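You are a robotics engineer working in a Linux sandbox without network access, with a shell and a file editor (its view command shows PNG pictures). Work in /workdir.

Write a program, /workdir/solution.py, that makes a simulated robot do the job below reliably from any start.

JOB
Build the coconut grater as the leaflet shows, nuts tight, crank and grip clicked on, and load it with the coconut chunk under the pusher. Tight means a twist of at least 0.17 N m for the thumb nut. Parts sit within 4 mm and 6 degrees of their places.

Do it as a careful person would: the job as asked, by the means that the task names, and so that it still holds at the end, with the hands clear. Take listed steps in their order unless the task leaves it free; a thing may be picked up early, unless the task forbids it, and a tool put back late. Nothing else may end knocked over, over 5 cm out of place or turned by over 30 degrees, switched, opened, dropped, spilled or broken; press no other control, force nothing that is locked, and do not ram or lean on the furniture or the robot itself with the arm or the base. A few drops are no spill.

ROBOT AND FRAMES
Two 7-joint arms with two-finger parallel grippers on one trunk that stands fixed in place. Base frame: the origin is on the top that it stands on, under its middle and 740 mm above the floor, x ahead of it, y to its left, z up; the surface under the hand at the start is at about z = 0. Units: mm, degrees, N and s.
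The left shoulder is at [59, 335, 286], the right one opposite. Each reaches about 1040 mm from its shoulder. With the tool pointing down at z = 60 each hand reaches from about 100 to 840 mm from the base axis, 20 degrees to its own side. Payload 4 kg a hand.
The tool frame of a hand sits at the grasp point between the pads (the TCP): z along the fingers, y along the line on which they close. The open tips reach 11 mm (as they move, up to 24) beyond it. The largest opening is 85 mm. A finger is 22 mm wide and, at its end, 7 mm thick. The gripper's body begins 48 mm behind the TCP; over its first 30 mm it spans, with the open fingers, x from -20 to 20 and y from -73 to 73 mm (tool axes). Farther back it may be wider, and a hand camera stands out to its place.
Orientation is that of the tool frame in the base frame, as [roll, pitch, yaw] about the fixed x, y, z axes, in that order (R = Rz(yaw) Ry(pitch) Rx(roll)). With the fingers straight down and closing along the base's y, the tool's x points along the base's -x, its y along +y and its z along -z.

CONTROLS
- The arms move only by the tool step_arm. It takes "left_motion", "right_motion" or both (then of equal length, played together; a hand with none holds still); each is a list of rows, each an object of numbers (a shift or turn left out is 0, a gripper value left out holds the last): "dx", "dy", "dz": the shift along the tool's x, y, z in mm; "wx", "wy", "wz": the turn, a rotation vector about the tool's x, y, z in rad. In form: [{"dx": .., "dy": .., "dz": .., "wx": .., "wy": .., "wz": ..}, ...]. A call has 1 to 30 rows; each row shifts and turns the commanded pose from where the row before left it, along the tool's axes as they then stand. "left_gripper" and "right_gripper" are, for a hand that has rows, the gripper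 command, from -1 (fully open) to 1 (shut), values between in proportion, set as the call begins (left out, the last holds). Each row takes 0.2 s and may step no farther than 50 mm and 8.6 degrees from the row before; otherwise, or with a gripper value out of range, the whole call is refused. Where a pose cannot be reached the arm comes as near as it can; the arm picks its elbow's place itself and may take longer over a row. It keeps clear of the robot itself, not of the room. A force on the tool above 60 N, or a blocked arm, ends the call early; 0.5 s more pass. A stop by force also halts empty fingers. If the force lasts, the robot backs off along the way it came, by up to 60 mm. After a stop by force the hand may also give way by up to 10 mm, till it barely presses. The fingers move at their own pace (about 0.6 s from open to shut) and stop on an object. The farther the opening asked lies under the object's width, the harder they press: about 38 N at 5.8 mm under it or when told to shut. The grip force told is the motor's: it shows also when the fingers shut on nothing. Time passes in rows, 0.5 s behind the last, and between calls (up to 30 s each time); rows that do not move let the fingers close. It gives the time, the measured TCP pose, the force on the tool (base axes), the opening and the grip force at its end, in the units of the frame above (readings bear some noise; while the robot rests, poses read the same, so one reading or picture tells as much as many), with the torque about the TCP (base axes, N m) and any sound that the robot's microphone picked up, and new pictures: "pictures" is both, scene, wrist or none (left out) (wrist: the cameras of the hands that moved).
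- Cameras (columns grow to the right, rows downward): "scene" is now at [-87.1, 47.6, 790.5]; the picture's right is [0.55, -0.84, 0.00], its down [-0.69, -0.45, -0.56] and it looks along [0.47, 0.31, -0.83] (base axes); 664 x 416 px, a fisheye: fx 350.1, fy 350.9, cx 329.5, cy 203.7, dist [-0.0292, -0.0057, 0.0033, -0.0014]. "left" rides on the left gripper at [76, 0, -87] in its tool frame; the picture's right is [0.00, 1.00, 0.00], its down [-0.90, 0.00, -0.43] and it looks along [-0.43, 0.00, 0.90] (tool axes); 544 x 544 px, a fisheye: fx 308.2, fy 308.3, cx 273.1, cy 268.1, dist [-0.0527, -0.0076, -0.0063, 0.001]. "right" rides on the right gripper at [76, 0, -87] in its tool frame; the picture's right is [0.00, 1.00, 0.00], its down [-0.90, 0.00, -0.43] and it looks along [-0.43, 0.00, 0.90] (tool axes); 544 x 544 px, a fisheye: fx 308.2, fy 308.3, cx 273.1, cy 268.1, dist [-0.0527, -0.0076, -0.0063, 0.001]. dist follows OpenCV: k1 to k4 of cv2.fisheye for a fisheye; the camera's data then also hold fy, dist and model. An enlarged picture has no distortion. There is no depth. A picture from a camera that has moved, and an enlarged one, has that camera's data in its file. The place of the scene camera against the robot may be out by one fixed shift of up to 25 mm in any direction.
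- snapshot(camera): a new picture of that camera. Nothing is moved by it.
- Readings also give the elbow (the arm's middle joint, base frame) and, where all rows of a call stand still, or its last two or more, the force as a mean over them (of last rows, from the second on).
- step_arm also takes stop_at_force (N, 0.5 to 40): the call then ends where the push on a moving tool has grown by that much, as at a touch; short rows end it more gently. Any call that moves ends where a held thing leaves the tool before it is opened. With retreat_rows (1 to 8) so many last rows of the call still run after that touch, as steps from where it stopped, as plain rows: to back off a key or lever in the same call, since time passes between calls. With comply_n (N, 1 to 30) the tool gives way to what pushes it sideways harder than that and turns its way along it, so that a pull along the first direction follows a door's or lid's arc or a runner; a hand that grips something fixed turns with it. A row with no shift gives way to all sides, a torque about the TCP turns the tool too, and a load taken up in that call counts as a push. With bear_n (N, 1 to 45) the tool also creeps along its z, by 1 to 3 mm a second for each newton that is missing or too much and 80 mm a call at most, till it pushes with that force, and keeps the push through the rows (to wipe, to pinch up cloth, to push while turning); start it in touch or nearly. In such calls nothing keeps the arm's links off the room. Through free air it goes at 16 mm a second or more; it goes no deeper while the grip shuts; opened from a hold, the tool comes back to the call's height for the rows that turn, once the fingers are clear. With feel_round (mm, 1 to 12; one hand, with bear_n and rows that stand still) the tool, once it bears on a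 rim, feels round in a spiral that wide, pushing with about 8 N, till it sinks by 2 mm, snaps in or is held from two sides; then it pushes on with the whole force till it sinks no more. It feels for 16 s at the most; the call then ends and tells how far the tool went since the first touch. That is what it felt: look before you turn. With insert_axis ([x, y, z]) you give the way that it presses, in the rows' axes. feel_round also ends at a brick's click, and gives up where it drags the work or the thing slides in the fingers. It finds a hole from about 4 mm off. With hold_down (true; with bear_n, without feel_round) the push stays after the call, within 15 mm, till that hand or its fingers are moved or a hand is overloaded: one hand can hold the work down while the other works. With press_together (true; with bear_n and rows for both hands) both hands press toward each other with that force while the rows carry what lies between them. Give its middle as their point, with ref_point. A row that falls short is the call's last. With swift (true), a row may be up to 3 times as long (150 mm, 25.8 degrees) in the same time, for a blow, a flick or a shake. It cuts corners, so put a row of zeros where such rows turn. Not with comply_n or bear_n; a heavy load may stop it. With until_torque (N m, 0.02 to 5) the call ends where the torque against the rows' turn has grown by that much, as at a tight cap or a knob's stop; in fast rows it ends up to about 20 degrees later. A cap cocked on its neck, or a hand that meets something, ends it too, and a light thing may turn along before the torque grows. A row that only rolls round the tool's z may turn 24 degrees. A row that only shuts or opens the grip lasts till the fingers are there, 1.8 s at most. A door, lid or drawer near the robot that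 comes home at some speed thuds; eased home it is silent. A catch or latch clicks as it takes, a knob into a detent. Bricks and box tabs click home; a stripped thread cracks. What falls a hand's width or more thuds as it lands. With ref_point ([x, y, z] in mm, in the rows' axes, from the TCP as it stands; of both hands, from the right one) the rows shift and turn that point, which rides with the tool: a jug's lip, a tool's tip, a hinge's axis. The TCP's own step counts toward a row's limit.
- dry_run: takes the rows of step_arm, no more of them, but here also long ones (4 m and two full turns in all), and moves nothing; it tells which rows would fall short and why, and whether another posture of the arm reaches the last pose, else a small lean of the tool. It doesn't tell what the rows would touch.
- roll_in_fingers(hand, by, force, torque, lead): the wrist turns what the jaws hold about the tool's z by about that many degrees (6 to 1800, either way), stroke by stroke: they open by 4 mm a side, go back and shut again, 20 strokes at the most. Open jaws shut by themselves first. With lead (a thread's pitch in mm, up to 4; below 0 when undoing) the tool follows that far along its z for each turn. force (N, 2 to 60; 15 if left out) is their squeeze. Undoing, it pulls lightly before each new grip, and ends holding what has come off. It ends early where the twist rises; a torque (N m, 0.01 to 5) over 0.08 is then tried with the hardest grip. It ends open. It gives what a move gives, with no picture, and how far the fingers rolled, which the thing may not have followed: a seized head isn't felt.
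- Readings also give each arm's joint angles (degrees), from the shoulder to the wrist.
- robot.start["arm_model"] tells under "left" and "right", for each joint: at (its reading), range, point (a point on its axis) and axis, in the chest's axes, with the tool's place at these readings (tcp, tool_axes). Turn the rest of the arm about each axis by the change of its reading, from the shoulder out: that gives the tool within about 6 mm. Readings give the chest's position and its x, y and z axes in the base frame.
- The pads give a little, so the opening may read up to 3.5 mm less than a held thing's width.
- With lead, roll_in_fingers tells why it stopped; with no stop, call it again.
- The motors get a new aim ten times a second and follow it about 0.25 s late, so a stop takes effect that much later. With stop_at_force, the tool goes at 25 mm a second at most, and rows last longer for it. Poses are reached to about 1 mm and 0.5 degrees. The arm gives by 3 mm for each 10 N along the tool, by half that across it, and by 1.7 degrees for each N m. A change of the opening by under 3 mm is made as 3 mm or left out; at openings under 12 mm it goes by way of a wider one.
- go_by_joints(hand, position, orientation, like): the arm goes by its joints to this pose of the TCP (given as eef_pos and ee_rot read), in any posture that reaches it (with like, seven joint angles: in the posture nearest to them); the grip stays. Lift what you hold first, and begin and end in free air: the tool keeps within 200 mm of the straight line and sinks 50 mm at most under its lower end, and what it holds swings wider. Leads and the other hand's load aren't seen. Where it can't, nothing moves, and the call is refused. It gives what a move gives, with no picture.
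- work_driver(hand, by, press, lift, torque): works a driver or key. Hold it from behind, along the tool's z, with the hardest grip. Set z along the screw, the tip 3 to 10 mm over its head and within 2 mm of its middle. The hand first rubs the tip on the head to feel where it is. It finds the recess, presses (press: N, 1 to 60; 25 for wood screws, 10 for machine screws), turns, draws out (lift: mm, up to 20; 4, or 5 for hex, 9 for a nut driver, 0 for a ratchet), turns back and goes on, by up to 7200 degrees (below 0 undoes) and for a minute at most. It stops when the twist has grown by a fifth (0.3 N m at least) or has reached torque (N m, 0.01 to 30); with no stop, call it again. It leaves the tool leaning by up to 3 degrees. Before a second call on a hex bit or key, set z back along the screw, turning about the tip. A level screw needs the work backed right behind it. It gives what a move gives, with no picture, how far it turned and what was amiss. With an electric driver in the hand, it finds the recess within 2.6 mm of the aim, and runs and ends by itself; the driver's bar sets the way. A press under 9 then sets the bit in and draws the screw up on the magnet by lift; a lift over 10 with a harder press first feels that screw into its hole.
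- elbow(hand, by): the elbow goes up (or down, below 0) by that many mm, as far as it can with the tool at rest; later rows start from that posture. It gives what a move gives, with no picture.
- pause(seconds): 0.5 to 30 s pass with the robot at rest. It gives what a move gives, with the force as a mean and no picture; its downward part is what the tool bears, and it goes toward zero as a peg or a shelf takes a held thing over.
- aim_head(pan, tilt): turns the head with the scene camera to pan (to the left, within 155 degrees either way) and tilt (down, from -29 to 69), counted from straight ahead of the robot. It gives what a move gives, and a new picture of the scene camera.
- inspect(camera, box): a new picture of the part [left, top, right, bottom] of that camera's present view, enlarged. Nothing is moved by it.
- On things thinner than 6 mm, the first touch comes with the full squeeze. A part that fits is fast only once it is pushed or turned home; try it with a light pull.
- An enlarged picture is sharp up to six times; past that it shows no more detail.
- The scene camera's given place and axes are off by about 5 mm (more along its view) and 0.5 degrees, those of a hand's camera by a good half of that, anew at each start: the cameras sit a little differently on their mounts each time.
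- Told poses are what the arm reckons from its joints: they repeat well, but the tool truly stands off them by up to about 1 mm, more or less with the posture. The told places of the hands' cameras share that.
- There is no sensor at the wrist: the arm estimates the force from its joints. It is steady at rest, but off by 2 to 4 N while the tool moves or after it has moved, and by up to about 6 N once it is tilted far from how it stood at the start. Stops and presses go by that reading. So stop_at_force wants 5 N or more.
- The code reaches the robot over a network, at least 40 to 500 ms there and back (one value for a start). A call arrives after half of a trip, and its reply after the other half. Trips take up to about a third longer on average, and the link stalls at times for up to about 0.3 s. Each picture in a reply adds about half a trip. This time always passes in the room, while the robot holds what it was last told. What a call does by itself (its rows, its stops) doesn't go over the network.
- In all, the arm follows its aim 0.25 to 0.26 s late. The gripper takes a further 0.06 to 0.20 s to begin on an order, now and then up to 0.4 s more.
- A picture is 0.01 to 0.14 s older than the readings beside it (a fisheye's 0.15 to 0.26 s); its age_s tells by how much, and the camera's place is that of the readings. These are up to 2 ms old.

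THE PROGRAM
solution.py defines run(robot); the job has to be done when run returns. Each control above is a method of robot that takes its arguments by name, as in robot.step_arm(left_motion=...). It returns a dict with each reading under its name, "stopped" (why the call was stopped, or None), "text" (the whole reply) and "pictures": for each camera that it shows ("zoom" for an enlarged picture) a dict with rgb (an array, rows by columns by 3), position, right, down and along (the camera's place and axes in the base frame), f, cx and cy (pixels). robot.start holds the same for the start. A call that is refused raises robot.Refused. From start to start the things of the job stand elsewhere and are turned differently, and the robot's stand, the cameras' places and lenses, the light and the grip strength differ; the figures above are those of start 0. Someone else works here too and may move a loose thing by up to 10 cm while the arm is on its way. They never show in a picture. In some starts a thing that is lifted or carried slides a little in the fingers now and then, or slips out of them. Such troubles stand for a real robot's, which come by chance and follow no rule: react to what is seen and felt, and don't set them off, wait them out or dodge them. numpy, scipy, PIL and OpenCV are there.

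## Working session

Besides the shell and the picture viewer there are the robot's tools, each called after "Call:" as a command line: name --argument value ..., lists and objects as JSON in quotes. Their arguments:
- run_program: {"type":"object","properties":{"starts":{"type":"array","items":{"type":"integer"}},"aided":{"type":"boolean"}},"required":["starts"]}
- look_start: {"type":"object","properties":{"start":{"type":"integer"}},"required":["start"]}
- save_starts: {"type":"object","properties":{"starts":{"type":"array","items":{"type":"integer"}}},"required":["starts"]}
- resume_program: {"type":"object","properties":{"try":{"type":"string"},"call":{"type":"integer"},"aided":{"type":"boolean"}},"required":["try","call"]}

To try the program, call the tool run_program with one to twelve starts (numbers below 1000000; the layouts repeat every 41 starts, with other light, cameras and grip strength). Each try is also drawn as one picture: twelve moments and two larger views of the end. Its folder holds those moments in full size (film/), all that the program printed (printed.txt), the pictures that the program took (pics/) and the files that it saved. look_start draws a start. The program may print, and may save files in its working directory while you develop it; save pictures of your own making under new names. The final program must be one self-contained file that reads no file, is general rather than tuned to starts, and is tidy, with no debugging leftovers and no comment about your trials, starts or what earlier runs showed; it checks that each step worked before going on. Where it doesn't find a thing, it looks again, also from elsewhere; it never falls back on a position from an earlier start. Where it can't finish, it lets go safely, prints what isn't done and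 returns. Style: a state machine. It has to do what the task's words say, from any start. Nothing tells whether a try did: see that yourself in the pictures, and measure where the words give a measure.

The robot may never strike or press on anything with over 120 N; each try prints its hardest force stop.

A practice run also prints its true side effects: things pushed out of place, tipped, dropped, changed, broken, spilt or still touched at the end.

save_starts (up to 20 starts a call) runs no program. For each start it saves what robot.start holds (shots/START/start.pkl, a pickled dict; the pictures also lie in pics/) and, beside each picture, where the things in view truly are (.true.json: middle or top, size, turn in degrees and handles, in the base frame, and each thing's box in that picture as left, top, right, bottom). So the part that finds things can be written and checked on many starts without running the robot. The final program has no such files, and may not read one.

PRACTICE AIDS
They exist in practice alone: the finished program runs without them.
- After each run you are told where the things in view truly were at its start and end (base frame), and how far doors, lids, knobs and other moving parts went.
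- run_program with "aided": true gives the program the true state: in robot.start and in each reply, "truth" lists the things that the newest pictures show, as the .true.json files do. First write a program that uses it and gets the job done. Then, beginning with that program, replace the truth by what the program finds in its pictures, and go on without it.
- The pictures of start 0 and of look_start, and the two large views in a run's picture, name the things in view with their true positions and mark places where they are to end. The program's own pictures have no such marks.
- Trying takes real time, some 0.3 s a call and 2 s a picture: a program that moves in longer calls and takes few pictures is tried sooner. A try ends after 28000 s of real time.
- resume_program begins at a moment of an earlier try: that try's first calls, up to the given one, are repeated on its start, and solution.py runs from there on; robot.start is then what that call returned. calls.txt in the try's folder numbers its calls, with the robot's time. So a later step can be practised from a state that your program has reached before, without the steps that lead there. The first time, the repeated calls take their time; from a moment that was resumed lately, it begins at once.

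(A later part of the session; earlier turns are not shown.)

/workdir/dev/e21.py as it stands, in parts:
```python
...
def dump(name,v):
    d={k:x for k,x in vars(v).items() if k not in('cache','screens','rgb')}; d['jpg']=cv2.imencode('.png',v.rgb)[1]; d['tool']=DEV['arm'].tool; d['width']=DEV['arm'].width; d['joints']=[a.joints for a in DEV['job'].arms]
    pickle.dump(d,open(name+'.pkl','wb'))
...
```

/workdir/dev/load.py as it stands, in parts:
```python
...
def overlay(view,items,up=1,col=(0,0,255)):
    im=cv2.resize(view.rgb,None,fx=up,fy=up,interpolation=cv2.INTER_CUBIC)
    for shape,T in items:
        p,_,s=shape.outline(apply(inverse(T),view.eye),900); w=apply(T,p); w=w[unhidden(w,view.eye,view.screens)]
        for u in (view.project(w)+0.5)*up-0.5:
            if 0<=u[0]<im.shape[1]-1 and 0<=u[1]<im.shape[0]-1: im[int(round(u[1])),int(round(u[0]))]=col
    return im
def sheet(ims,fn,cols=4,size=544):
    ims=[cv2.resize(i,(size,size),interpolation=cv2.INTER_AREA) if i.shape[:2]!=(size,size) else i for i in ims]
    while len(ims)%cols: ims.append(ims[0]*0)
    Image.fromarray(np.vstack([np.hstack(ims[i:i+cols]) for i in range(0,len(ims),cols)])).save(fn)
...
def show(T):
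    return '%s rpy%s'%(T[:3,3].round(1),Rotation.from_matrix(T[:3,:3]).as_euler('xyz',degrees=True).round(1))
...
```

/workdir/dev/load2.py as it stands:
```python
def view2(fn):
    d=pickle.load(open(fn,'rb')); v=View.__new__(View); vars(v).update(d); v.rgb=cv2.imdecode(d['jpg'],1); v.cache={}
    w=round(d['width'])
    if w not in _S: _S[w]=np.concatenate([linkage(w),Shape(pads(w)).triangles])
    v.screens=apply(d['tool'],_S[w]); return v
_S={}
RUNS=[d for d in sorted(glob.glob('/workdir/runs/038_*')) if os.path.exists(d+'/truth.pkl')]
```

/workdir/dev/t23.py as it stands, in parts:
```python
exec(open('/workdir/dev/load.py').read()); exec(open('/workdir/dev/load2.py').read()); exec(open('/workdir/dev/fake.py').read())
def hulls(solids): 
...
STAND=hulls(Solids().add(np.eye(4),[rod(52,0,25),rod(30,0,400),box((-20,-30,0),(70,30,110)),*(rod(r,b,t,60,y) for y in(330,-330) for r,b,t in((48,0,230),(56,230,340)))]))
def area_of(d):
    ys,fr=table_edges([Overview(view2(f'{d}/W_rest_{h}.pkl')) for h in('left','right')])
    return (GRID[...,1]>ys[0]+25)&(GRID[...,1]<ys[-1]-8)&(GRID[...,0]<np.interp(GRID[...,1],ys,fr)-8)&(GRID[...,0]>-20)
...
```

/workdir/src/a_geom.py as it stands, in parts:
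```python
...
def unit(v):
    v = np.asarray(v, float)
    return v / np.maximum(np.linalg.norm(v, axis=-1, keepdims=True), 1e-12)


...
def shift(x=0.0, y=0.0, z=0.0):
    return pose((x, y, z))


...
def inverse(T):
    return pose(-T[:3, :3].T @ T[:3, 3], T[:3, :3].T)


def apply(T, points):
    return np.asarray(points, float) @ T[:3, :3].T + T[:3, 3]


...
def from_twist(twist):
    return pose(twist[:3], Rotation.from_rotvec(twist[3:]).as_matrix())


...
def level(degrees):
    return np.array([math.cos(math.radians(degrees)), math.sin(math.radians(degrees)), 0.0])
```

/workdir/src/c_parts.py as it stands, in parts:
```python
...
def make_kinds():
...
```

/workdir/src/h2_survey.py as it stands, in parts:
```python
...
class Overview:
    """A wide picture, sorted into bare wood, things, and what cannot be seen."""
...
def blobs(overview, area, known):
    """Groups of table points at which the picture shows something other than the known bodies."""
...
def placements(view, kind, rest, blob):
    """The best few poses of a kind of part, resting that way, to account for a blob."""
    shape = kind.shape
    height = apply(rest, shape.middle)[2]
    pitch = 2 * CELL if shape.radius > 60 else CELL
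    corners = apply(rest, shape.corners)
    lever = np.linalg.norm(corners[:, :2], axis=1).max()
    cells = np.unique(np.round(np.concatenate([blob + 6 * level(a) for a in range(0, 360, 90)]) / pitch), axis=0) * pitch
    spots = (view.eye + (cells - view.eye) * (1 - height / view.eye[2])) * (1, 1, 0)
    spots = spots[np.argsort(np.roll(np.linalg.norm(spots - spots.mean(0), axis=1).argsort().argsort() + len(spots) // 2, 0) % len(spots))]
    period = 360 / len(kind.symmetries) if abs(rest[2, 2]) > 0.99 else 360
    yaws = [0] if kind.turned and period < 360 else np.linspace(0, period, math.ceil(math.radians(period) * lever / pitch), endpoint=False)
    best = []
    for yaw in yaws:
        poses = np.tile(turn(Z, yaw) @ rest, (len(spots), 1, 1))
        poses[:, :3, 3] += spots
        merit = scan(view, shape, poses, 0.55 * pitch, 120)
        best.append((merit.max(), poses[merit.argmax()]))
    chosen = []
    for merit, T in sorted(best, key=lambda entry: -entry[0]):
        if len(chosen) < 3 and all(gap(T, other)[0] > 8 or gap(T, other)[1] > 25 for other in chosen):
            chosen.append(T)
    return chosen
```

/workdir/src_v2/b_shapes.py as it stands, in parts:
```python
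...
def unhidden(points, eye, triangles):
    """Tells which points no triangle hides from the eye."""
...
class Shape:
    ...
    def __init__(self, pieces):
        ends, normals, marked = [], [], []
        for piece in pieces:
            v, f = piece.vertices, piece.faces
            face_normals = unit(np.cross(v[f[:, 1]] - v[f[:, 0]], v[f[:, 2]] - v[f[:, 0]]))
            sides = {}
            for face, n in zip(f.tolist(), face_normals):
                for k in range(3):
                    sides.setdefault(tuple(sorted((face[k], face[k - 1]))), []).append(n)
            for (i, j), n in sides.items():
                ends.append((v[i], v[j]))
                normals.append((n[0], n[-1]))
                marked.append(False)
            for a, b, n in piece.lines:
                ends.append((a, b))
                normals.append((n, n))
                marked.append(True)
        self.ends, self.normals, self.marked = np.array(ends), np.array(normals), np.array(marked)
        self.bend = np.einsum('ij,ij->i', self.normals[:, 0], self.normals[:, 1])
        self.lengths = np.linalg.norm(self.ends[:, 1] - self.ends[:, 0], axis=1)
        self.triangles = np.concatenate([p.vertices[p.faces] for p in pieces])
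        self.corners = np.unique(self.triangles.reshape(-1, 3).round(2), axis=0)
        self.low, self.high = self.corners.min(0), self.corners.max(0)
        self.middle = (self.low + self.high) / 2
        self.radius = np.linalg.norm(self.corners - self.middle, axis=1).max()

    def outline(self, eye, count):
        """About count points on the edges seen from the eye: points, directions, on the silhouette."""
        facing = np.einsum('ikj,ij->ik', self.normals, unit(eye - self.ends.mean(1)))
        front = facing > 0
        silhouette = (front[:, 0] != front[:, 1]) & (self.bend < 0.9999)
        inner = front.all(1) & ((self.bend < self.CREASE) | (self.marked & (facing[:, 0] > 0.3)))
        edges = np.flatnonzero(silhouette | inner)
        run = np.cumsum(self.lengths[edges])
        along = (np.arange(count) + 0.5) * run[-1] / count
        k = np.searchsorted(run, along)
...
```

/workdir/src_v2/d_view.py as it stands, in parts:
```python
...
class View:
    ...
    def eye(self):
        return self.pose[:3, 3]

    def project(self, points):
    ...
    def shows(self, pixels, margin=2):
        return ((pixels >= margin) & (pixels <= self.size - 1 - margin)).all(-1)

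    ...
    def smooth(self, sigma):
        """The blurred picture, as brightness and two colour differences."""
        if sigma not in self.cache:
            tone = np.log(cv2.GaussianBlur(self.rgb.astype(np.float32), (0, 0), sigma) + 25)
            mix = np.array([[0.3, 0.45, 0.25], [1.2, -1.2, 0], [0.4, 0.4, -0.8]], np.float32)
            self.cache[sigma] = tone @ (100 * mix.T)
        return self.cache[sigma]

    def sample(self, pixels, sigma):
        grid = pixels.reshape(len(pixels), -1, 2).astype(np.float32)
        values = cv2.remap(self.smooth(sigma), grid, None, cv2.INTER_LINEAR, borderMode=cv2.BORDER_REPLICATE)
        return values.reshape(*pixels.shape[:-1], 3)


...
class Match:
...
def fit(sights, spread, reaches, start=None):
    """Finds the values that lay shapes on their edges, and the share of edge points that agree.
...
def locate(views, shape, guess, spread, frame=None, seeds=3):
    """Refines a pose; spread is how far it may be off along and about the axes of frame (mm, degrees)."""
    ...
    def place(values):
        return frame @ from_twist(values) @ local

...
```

View /workdir/pics/a.jpg

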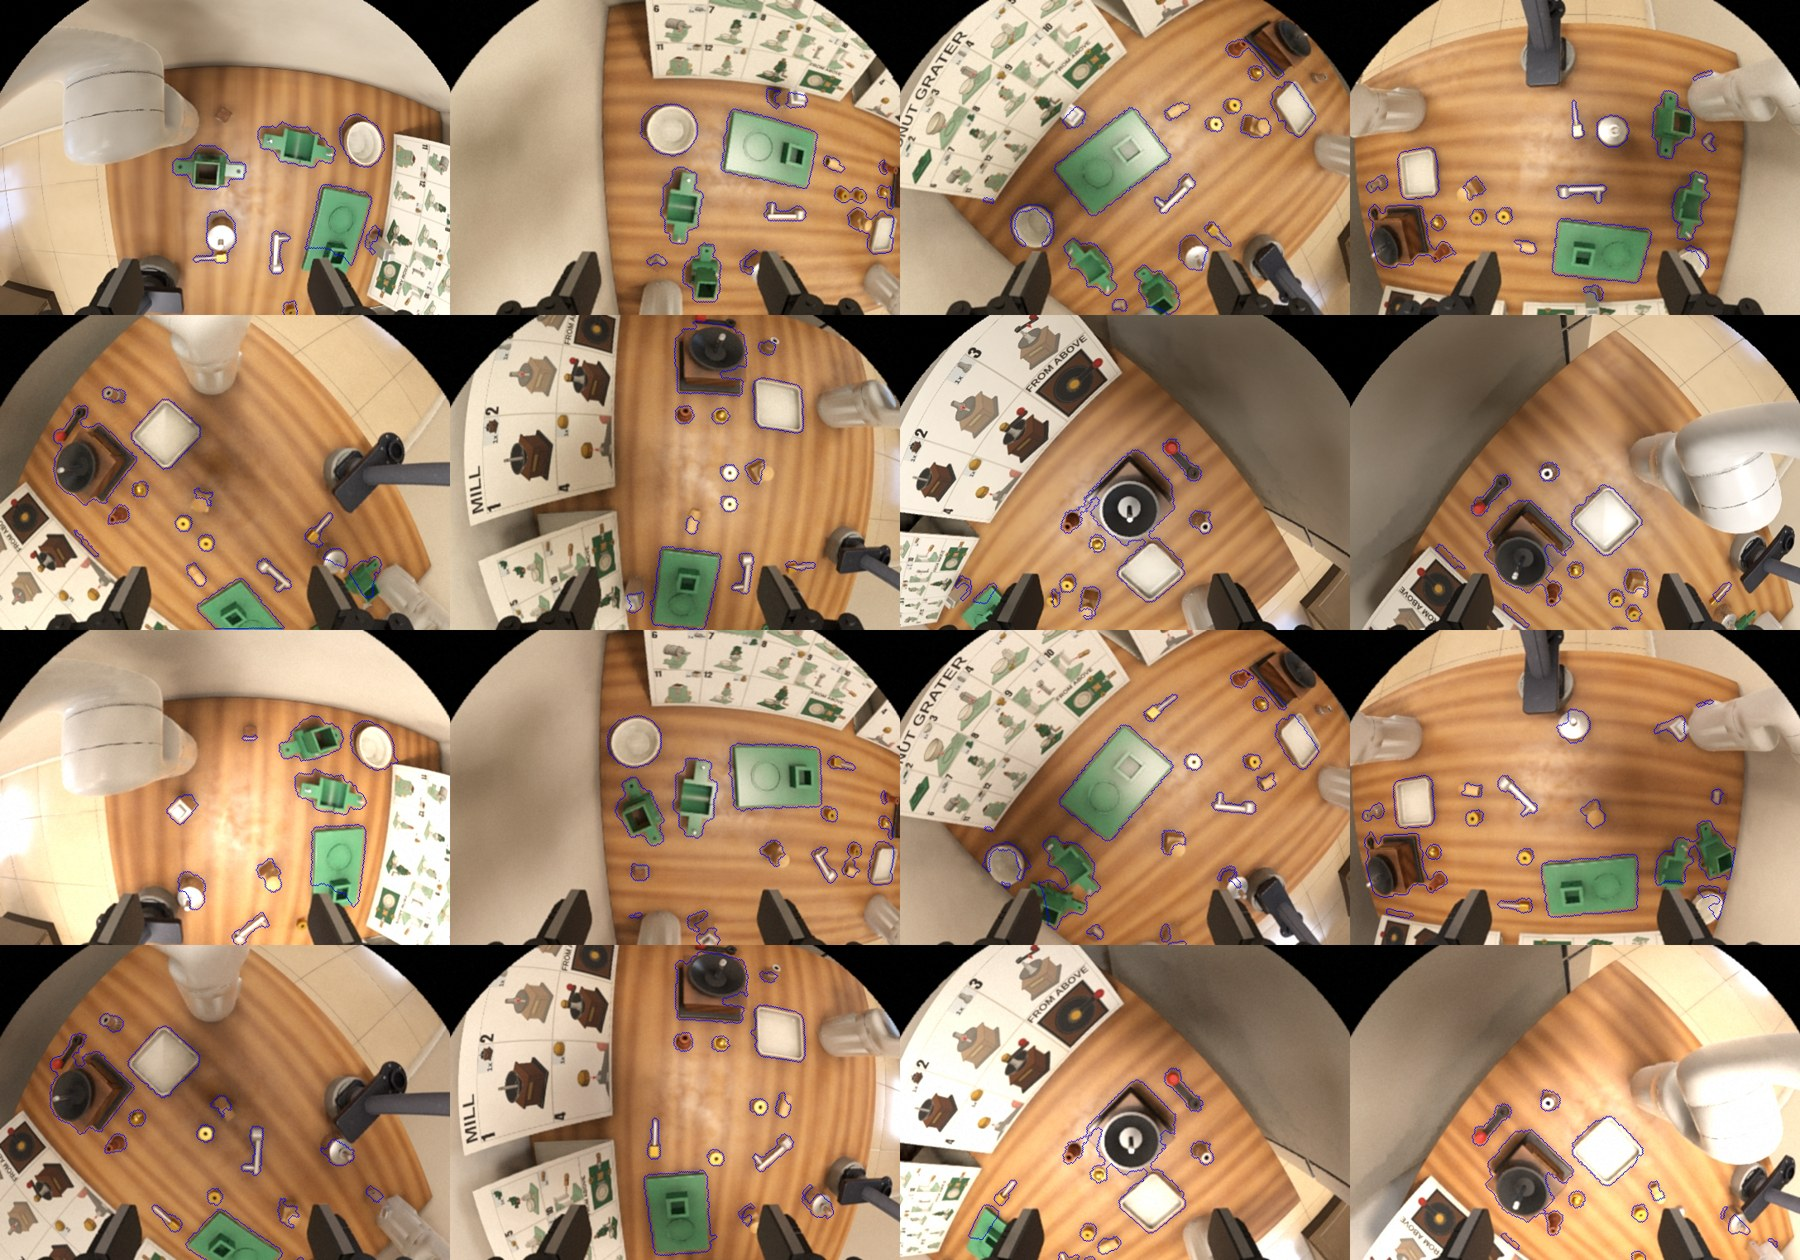

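```bash
cd /workdir; python3 - <<'E'
s=open('/workdir/src/b_shapes.py').read()
s=s.replace('''        self.radius = np.linalg.norm(self.corners - self.middle, axis=1).max()
''','''        self.radius = np.linalg.norm(self.corners - self.middle, axis=1).max()

    def skin(self, eye, count=400):
        """Points spread evenly over the surface that the eye sees."""
        a, b, c = self.triangles.transpose(1, 0, 2)
        run = np.cumsum(np.maximum((np.cross(b - a, c - a) * unit(eye - a)).sum(1), 0))
        faces = np.searchsorted(run, (np.arange(count) + 0.5) * run[-1] / count)
        shares = np.random.default_rng(0).dirichlet((1, 1, 1), count)
        points = np.einsum('ij,ijk->ik', shares, self.triangles[faces])
        return points[unhidden(points, eye, self.triangles)]
''')
open('/workdir/src/b_shapes.py','w').write(s)
s=open('/workdir/src/h2_survey.py').read()
s=s.replace("""    cells = np.unique(np.round(np.concatenate([blob + 6 * level(a) for a in range(0, 360, 90)]) / pitch), axis=0) * pitch
""","""    cells = np.unique(np.round(np.concatenate([blob + 9 * level(a) for a in range(0, 360, 60)] + [blob]) / pitch), axis=0) * pitch
""")
s=s.replace("""    spots = spots[np.argsort(np.roll(np.linalg.norm(spots - spots.mean(0), axis=1).argsort().argsort() + len(spots) // 2, 0) % len(spots))]
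""","""    spots = np.roll(spots[np.linalg.norm(spots - spots.mean(0), axis=1).argsort()], len(spots) // 2, 0)
""")
open('/workdir/src/h2_survey.py','w').write(s)
E
cat > dev/t24.py <<'E'
src=open('/workdir/dev/t23.py').read().split("if __name__")[0]; exec(src)
K=make_kinds(); out=[]
for d in [RUNS[i] for i in map(int,sys.argv[1].split(','))]:
    area=area_of(d); tr=pickle.load(open(d+'/truth.pkl','rb'))
    W=[Overview(view2(f)) for f in sorted(glob.glob(d+'/W?.pkl'))]; B=[blobs(o,area,STAND) for o in W]
    for f in sorted(glob.glob(d+'/Z*.pkl')):
        v=view2(f); k=np.argmin([np.linalg.norm(o.view.eye-v.eye) for o in W]); name=f.split('_')[-1][:-4]
        t=min((t for t in tr if t['name'].endswith(name)),key=lambda t:np.linalg.norm(v.project(t['centre'])-v.size/2))
        c=np.array(t['centre']); p=v.eye+(c-v.eye)*v.eye[2]/(v.eye[2]-c[2])
        if not B[k]: continue
        b=min(B[k],key=lambda b:np.linalg.norm(b-p,axis=1).min())
        if np.linalg.norm(b-p,axis=1).min()>15: out.append(dict(f=f,t=t,res=None)); continue
        b=b[v.shows(v.project(b))]; res={}; t0=time.time()
        for kn,kind in K.items():
            ext=np.linalg.norm(np.ptp(b,axis=0))
            if ext<0.9*np.ptp(apply(kind.rests[0],kind.shape.corners)[:,:2],axis=0).max()*0.6: continue
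            if len(b)>900 and kind.shape.radius<60 and t['name'].split()[-1] in('base','mill','tin','hood','cradle') and np.random.rand()<0.7: continue
            for rest in kind.rests[:2 if kn=='crank' else 1]:
                for T in placements(v,kind,rest,b):
                    fr=shift(*apply(T,kind.shape.middle)); loc=inverse(fr)@T; place=lambda x:fr@from_twist(x)@loc
                    val,s=fit([(v,kind.shape,place)],(3,3,0.7,0,0,0 if kind.turned and rest[2,2]>.99 else 0.08),(4,3,2,1.4,1,0.7))
                    T=place(val)
                    if s>res.get(kn,(0,))[0]:
                        P=kind.shape.skin(apply(inverse(T),v.eye)); res[kn]=(s,T,P,v.sample(v.project(apply(T,P)),0.9))
        out.append(dict(f=f,t=t,res=res,n=len(b),dt=time.time()-t0,wood=np.median(v.smooth(0.9)[::9,::9].reshape(-1,3),0)))
pickle.dump(out,open('/tmp/id_%s.pkl'%sys.argv[2],'wb'))
E
export OMP_NUM_THREADS=1 OPENBLAS_NUM_THREADS=1
time (python3 dev/t24.py 0,2,4,6,8,10 a & python3 dev/t24.py 1,3,5,7,9 b; wait)
cat > dev/t25.py <<'E'
exec(open('/workdir/dev/load.py').read())
out=[x for f in glob.glob('/tmp/id_*.pkl') for x in pickle.load(open(f,'rb'))]
K=make_kinds(); names=sorted({x['t']['name'] for x in out})
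print(' '*20,' '.join('%9s'%k for k in K))
for n in names:
    xs=[x for x in out if x['t']['name']==n]; ok=[x for x in xs if x['res'] is not None]
    print('%-14s %2d/%2d'%(n[-14:],len(ok),len(xs)),' '.join(('%.2f-%.2f'%(tuple(np.percentile(s,[10,50])) if n.split()[-1]==k and 'top' not in n and 'mill' not in n else (np.median(s),max(s))) if (s:=[x['res'][k][0] for x in ok if k in x['res']]) else ' '*9) for k in K),'%.1fs'%np.mean([x['dt'] for x in ok]))
for k in K:
    xs=[x for x in out if x['t']['name'].split()[-1]==k and 'top' not in x['t']['name'] and 'mill' not in x['t']['name'] and x['res'] and k in x['res'] and x['res'][k][0]>0.45]
    m=np.array([np.median(x['res'][k][3],0)-x['wood']*(1,0,0) for x in xs]); print(k,len(xs),m.min(0).round(),np.median(m,0).round(),m.max(0).round())
E
python3 dev/t25.py
```

```text
Still running in the background as job /tmp/bash_jobs.1000/c0ddc1e0ba27 (pid 5968).
```

```bash
cat /tmp/bash_jobs.1000/c0ddc1e0ba27/stdout /tmp/bash_jobs.1000/c0ddc1e0ba27/stderr
```

```text
                          base      bowl      post       pin    cradle      drum      hood       nut     crank      grip     chunk    pusher
brass top nut  29/29 0.39-0.51 0.14-0.29 0.29-0.42 0.42-0.64 0.23-0.26 0.24-0.35 0.31-0.36 0.58-0.67 0.28-0.55 0.37-0.47 0.45-0.54 0.24-0.39 3.1s
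coconut chunk  20/21 0.19-0.19 0.12-0.17 0.24-0.96 0.35-0.43 0.18-0.18 0.14-0.28 0.21-0.21 0.38-0.45 0.24-0.33 0.45-0.53 0.79-0.91 0.24-0.39 1.5s
crank grip     21/21           0.08-0.13 0.21-0.36 0.37-0.45           0.15-0.27           0.35-0.51 0.25-0.28 0.73-0.80 0.39-0.60 0.22-0.30 1.8s
drum cradle    27/27 0.16-0.29 0.19-0.25 0.29-0.79 0.44-0.47 0.75-0.82 0.20-0.38 0.25-0.90 0.33-0.38 0.35-0.43 0.45-0.50 0.50-0.59 0.27-0.36 3.6s
feed hood      20/20 0.19-0.27 0.22-0.34 0.43-0.60 0.45-0.69 0.29-0.43 0.37-0.50 0.48-0.76 0.38-0.59 0.45-0.61 0.54-0.70 0.61-0.70 0.40-0.59 5.6s
grater crank   23/23 0.10-0.18 0.12-0.18 0.25-0.43 0.50-0.60 0.15-0.19 0.19-0.28 0.15-0.19 0.39-0.49 0.53-0.64 0.41-0.49 0.41-0.53 0.23-0.41 4.2s
grater drum    19/19 0.13-0.22 0.15-0.27 0.31-0.39 0.32-0.62 0.18-0.28 0.80-0.87 0.18-0.28 0.43-0.89 0.28-0.40 0.43-0.51 0.39-0.49 0.33-0.39 5.2s
en grater base 19/19 0.51-0.67 0.19-0.25 0.28-0.41 0.43-0.49 0.22-0.38 0.36-0.37 0.19-0.26 0.36-0.47 0.44-0.49 0.57-0.57 0.53-0.58 0.35-0.47 8.1s
lock pin       21/21           0.08-0.19 0.24-0.33 0.65-0.76 0.14-0.25 0.15-0.21 0.13-0.21 0.29-0.41 0.37-0.46 0.37-0.44 0.43-0.50 0.24-0.36 2.9s
mill crank     15/15 0.20-0.25 0.12-0.15 0.22-0.28 0.37-0.45 0.17-0.20 0.21-0.25 0.19-0.26 0.57-0.64 0.32-0.33 0.39-0.46 0.36-0.38 0.23-0.30 4.2s
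new cone       12/12           0.11-0.14 0.26-0.37 0.33-0.42           0.22-0.27           0.44-0.54 0.23-0.25 0.30-0.34 0.39-0.44 0.29-0.38 2.0s
pimento mill   23/23 0.24-0.35 0.24-0.30 0.41-0.47 0.52-0.61 0.26-0.36 0.28-0.37 0.30-0.38 0.38-0.50 0.60-0.69 0.52-0.59 0.57-0.62 0.42-0.49 9.7s
rusty cone     22/22 0.18-0.28 0.14-0.25 0.34-0.53 0.37-0.88 0.29-0.34 0.25-0.44 0.35-0.43 0.43-0.59 0.33-0.79 0.34-0.49 0.43-0.65 0.36-0.56 4.9s
scrap tin      22/22 0.14-0.25 0.14-0.18 0.31-0.42 0.31-0.47 0.18-0.25 0.16-0.19 0.17-0.23 0.30-0.33 0.42-0.50 0.38-0.42 0.31-0.44 0.25-0.37 5.5s
square post    19/19 0.21-0.23 0.13-0.74 0.84-0.89 0.46-0.56 0.16-0.27 0.23-0.29 0.18-0.26 0.32-0.57 0.34-0.41 0.41-0.62 0.49-0.88 0.36-0.47 4.4s
thumb nut      46/46 0.28-0.28 0.10-0.29 0.18-0.43 0.28-0.59 0.27-0.27 0.15-0.26 0.20-0.20 0.83-0.90 0.25-0.45 0.30-0.52 0.43-0.58 0.18-0.45 1.5s
ite catch bowl 13/13 0.12-0.20 0.58-0.62 0.19-0.84 0.27-0.66 0.14-0.29 0.15-0.27 0.13-0.21 0.21-0.31 0.25-0.38 0.30-0.52 0.28-0.79 0.21-0.35 9.7s
wooden pusher  17/18 0.13-0.16 0.11-0.21 0.33-0.37 0.32-0.40 0.16-0.18 0.19-0.85 0.14-0.20 0.30-0.89 0.30-0.43 0.40-0.46 0.37-0.58 0.78-0.83 2.6s
base 19 [ -3. -45.   2.] [  3. -22.   5.] [ 17. -15.  12.]
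bowl 13 [32.  2.  7.] [37.  5. 10.] [49. 11. 16.]
post 19 [-30.   1.   1.] [13. 12. 14.] [53. 30. 30.]
pin 21 [-2.  2.  4.] [21. 17. 53.] [33. 29. 69.]
cradle 27 [-20. -51.   2.] [-11. -41.   7.] [  2. -12.  14.]
drum 19 [21. -0.  1.] [34.  4.  6.] [44.  9. 11.]
hood 19 [-44. -45.   8.] [-36. -37.  12.] [-25. -11.  19.]
nut 46 [ 1. -1.  0.] [31. 13. 54.] [61. 33. 81.]
crank 23 [12.  0.  2.] [24.  6.  6.] [41. 13. 13.]
grip 19 [-3. 24. 35.] [ 8. 27. 40.] [15. 38. 45.]
chunk 20 [-33.  34.  31.] [-25.  37.  35.] [-16.  45.  40.]
pusher 17 [-14.  22.  36.] [ 6. 28. 40.] [11. 38. 48.]

real	15m5.388s
user	26m46.839s
sys	0m20.903s
```

```bash
cd /workdir; cat > dev/t26.py <<'E'
exec(open('/workdir/dev/load.py').read()); exec(open('/workdir/dev/load2.py').read())
out=[x for f in glob.glob('/tmp/id_*.pkl') for x in pickle.load(open(f,'rb'))]
K=make_kinds(); ims=[]
for k,n in (('hood',4),('crank',3),('base',2),('chunk',2),('pin',2),('bowl',1),('cradle',1)):
    xs=sorted([x for x in out if x['t']['name'].split()[-1]==k and 'top' not in x['t']['name'] and 'mill' not in x['t']['name'] and x['res'] and k in x['res']],key=lambda x:x['res'][k][0])
    for x in xs[:n]:
        v=view2(x['f']); s,T=x['res'][k][:2]; im=overlay(v,[(K[k].shape,T)]); cv2.putText(im,'%.2f'%s,(5,25),0,0.8,(255,0,255),2); ims.append(im); print(k,x['f'][-28:],'%.2f'%s,v.size,show(T),x['t']['centre'],x['t']['yaw'])
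sheet(ims,'pics/a.jpg',5,380)
E
python3 dev/t26.py
```

```text
hood runs/038_start4/Z05_hood.pkl 0.40 [544 544] [293.8 452.4   0. ] rpy[  0.    0.  -90.7] [295.0, 450.0, 39.0] 88.0
hood uns/038_start21/Z14_hood.pkl 0.47 [544 544] [125.  234.8  -0.1] rpy[  0.    0.  -93.2] [125.0, 236.0, 39.0] -95.0
hood uns/038_start26/Z07_hood.pkl 0.48 [544 544] [331.1 358.6   0. ] rpy[  0.    0.  112.2] [328.0, 358.0, 39.0] 112.0
hood uns/038_start14/Z01_hood.pkl 0.61 [544 544] [183.9 348.3  -0.1] rpy[  0.    0.  -10.3] [183.0, 346.0, 39.0] -11.0
crank ns/038_start14/Z19_crank.pkl 0.46 [544 544] [ 344.  -124.9   12. ] rpy[  90.     0.  -162.5] [304.0, -122.0, 11.0] -161.0
crank ns/038_start12/Z20_crank.pkl 0.51 [544 544] [ 402.6 -122.5   12. ] rpy[90.   0.  76.3] [426.0, -93.0, 11.0] 77.0
crank uns/038_start9/Z19_crank.pkl 0.52 [544 544] [281.8 200.8  12. ] rpy[  90.     0.  -103.1] [260.0, 173.0, 11.0] -103.0
base runs/038_start1/Z08_base.pkl 0.49 [544 544] [413.7  59.6   0.1] rpy[   0.     0.  -166.1] [414.0, 63.0, 23.0] -166.0
base uns/038_start19/Z09_base.pkl 0.50 [544 544] [244.3  41.1  -0.4] rpy[ 0.   0.  97.1] [245.0, 39.0, 23.0] 97.0
chunk ns/038_start14/Z02_chunk.pkl 0.78 [544 544] [318.3 454.4  -0.2] rpy[ 0.   0.  -4.5] [319.0, 455.0, 12.0] 173.0
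chunk ns/038_start26/Z03_chunk.pkl 0.78 [544 544] [204.1 366.1   0.1] rpy[0.  0.  0.6] [204.0, 366.0, 12.0] -90.0
pin runs/038_start19/Z15_pin.pkl 0.55 [544 544] [ 264.9 -118.4    9. ] rpy[ 90.    0.  -76.6] [279.0, -118.0, 9.0] -80.0
pin runs/038_start27/Z12_pin.pkl 0.60 [544 544] [ 42.2 144.4   9.1] rpy[ 90.    0.  172.4] [39.0, 131.0, 9.0] 171.0
bowl uns/038_start27/Z03_bowl.pkl 0.57 [544 544] [416.3 489.4   1. ] rpy[0. 0. 0.] [417.0, 489.0, 21.0] 132.0
cradle ns/038_start4/Z00_cradle.pkl 0.47 [544 544] [219.3 269.8   0. ] rpy[  0.    0.  -55.2] [220.0, 270.0, 35.0] -57.0
```

View /workdir/pics/a.jpg

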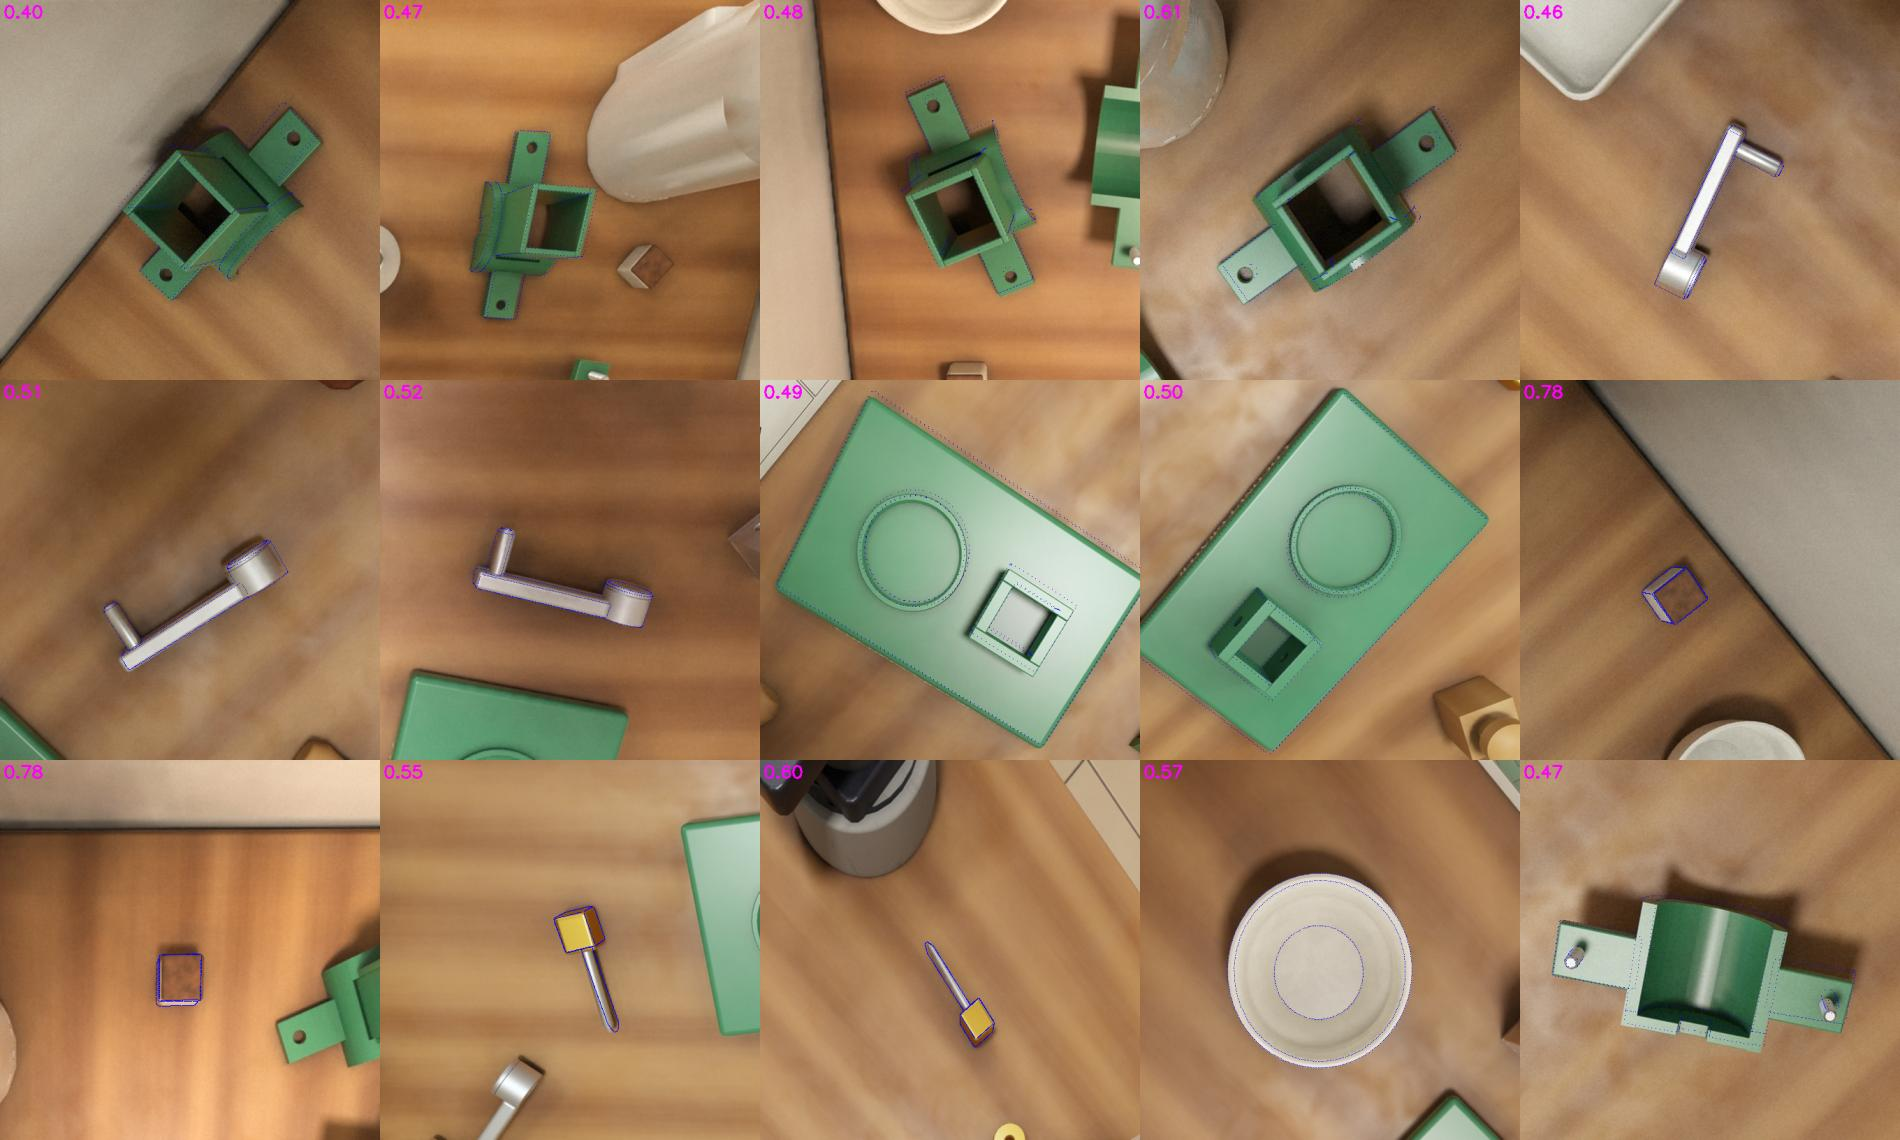

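```bash
cd /workdir; cat > dev/t27.py <<'E'
exec(open('/workdir/dev/load.py').read()); exec(open('/workdir/dev/load2.py').read())
out=[x for f in glob.glob('/tmp/id_*.pkl') for x in pickle.load(open(f,'rb'))]
K=make_kinds()
for k in ('base','bowl','cradle','post','drum','hood'):
  r=[]
  for d in RUNS:
    xs=[x for x in out if x['f'].startswith(d+'/') and x['t']['name'].split()[-1]==k and x['res'] and k in x['res']]
    if len(xs)<2: continue
    T=max(xs,key=lambda x:x['res'][k][0])['res'][k][1]
    T,s=locate([view2(x['f']) for x in xs],K[k].shape,T,(2,2,3,0,0,0 if K[k].turned else 1.5)); r.append('%.1f(%.2f)'%(T[2,3],s))
  print(k,*r)
E
python3 dev/t27.py
```

```text
base -1.6(0.65) 2.0(0.58) -3.1(0.84) -0.5(0.68) 0.5(0.63) 0.0(0.77) 1.5(0.65) 0.7(0.76)
bowl 0.2(0.44)
cradle 0.3(0.57) 0.4(0.70) 1.4(0.77) 0.3(0.59) 1.2(0.45) -0.3(0.81) 0.0(0.52) -1.4(0.61) 0.2(0.52) 1.9(0.55) -2.3(0.56)
post -4.5(0.84) -1.3(0.67) 0.1(0.77) -2.2(0.73) 2.1(0.72) -0.4(0.54) -1.2(0.67) 1.7(0.54)
drum 1.5(0.74) -1.4(0.80) 0.6(0.83) -1.9(0.55) -0.2(0.69) -1.7(0.54) -3.0(0.62)
hood 4.4(0.63) 1.0(0.57) -2.0(0.55) -2.3(0.71) 2.3(0.47) 0.6(0.56) -1.6(0.51) 3.2(0.57) 3.6(0.61)
```

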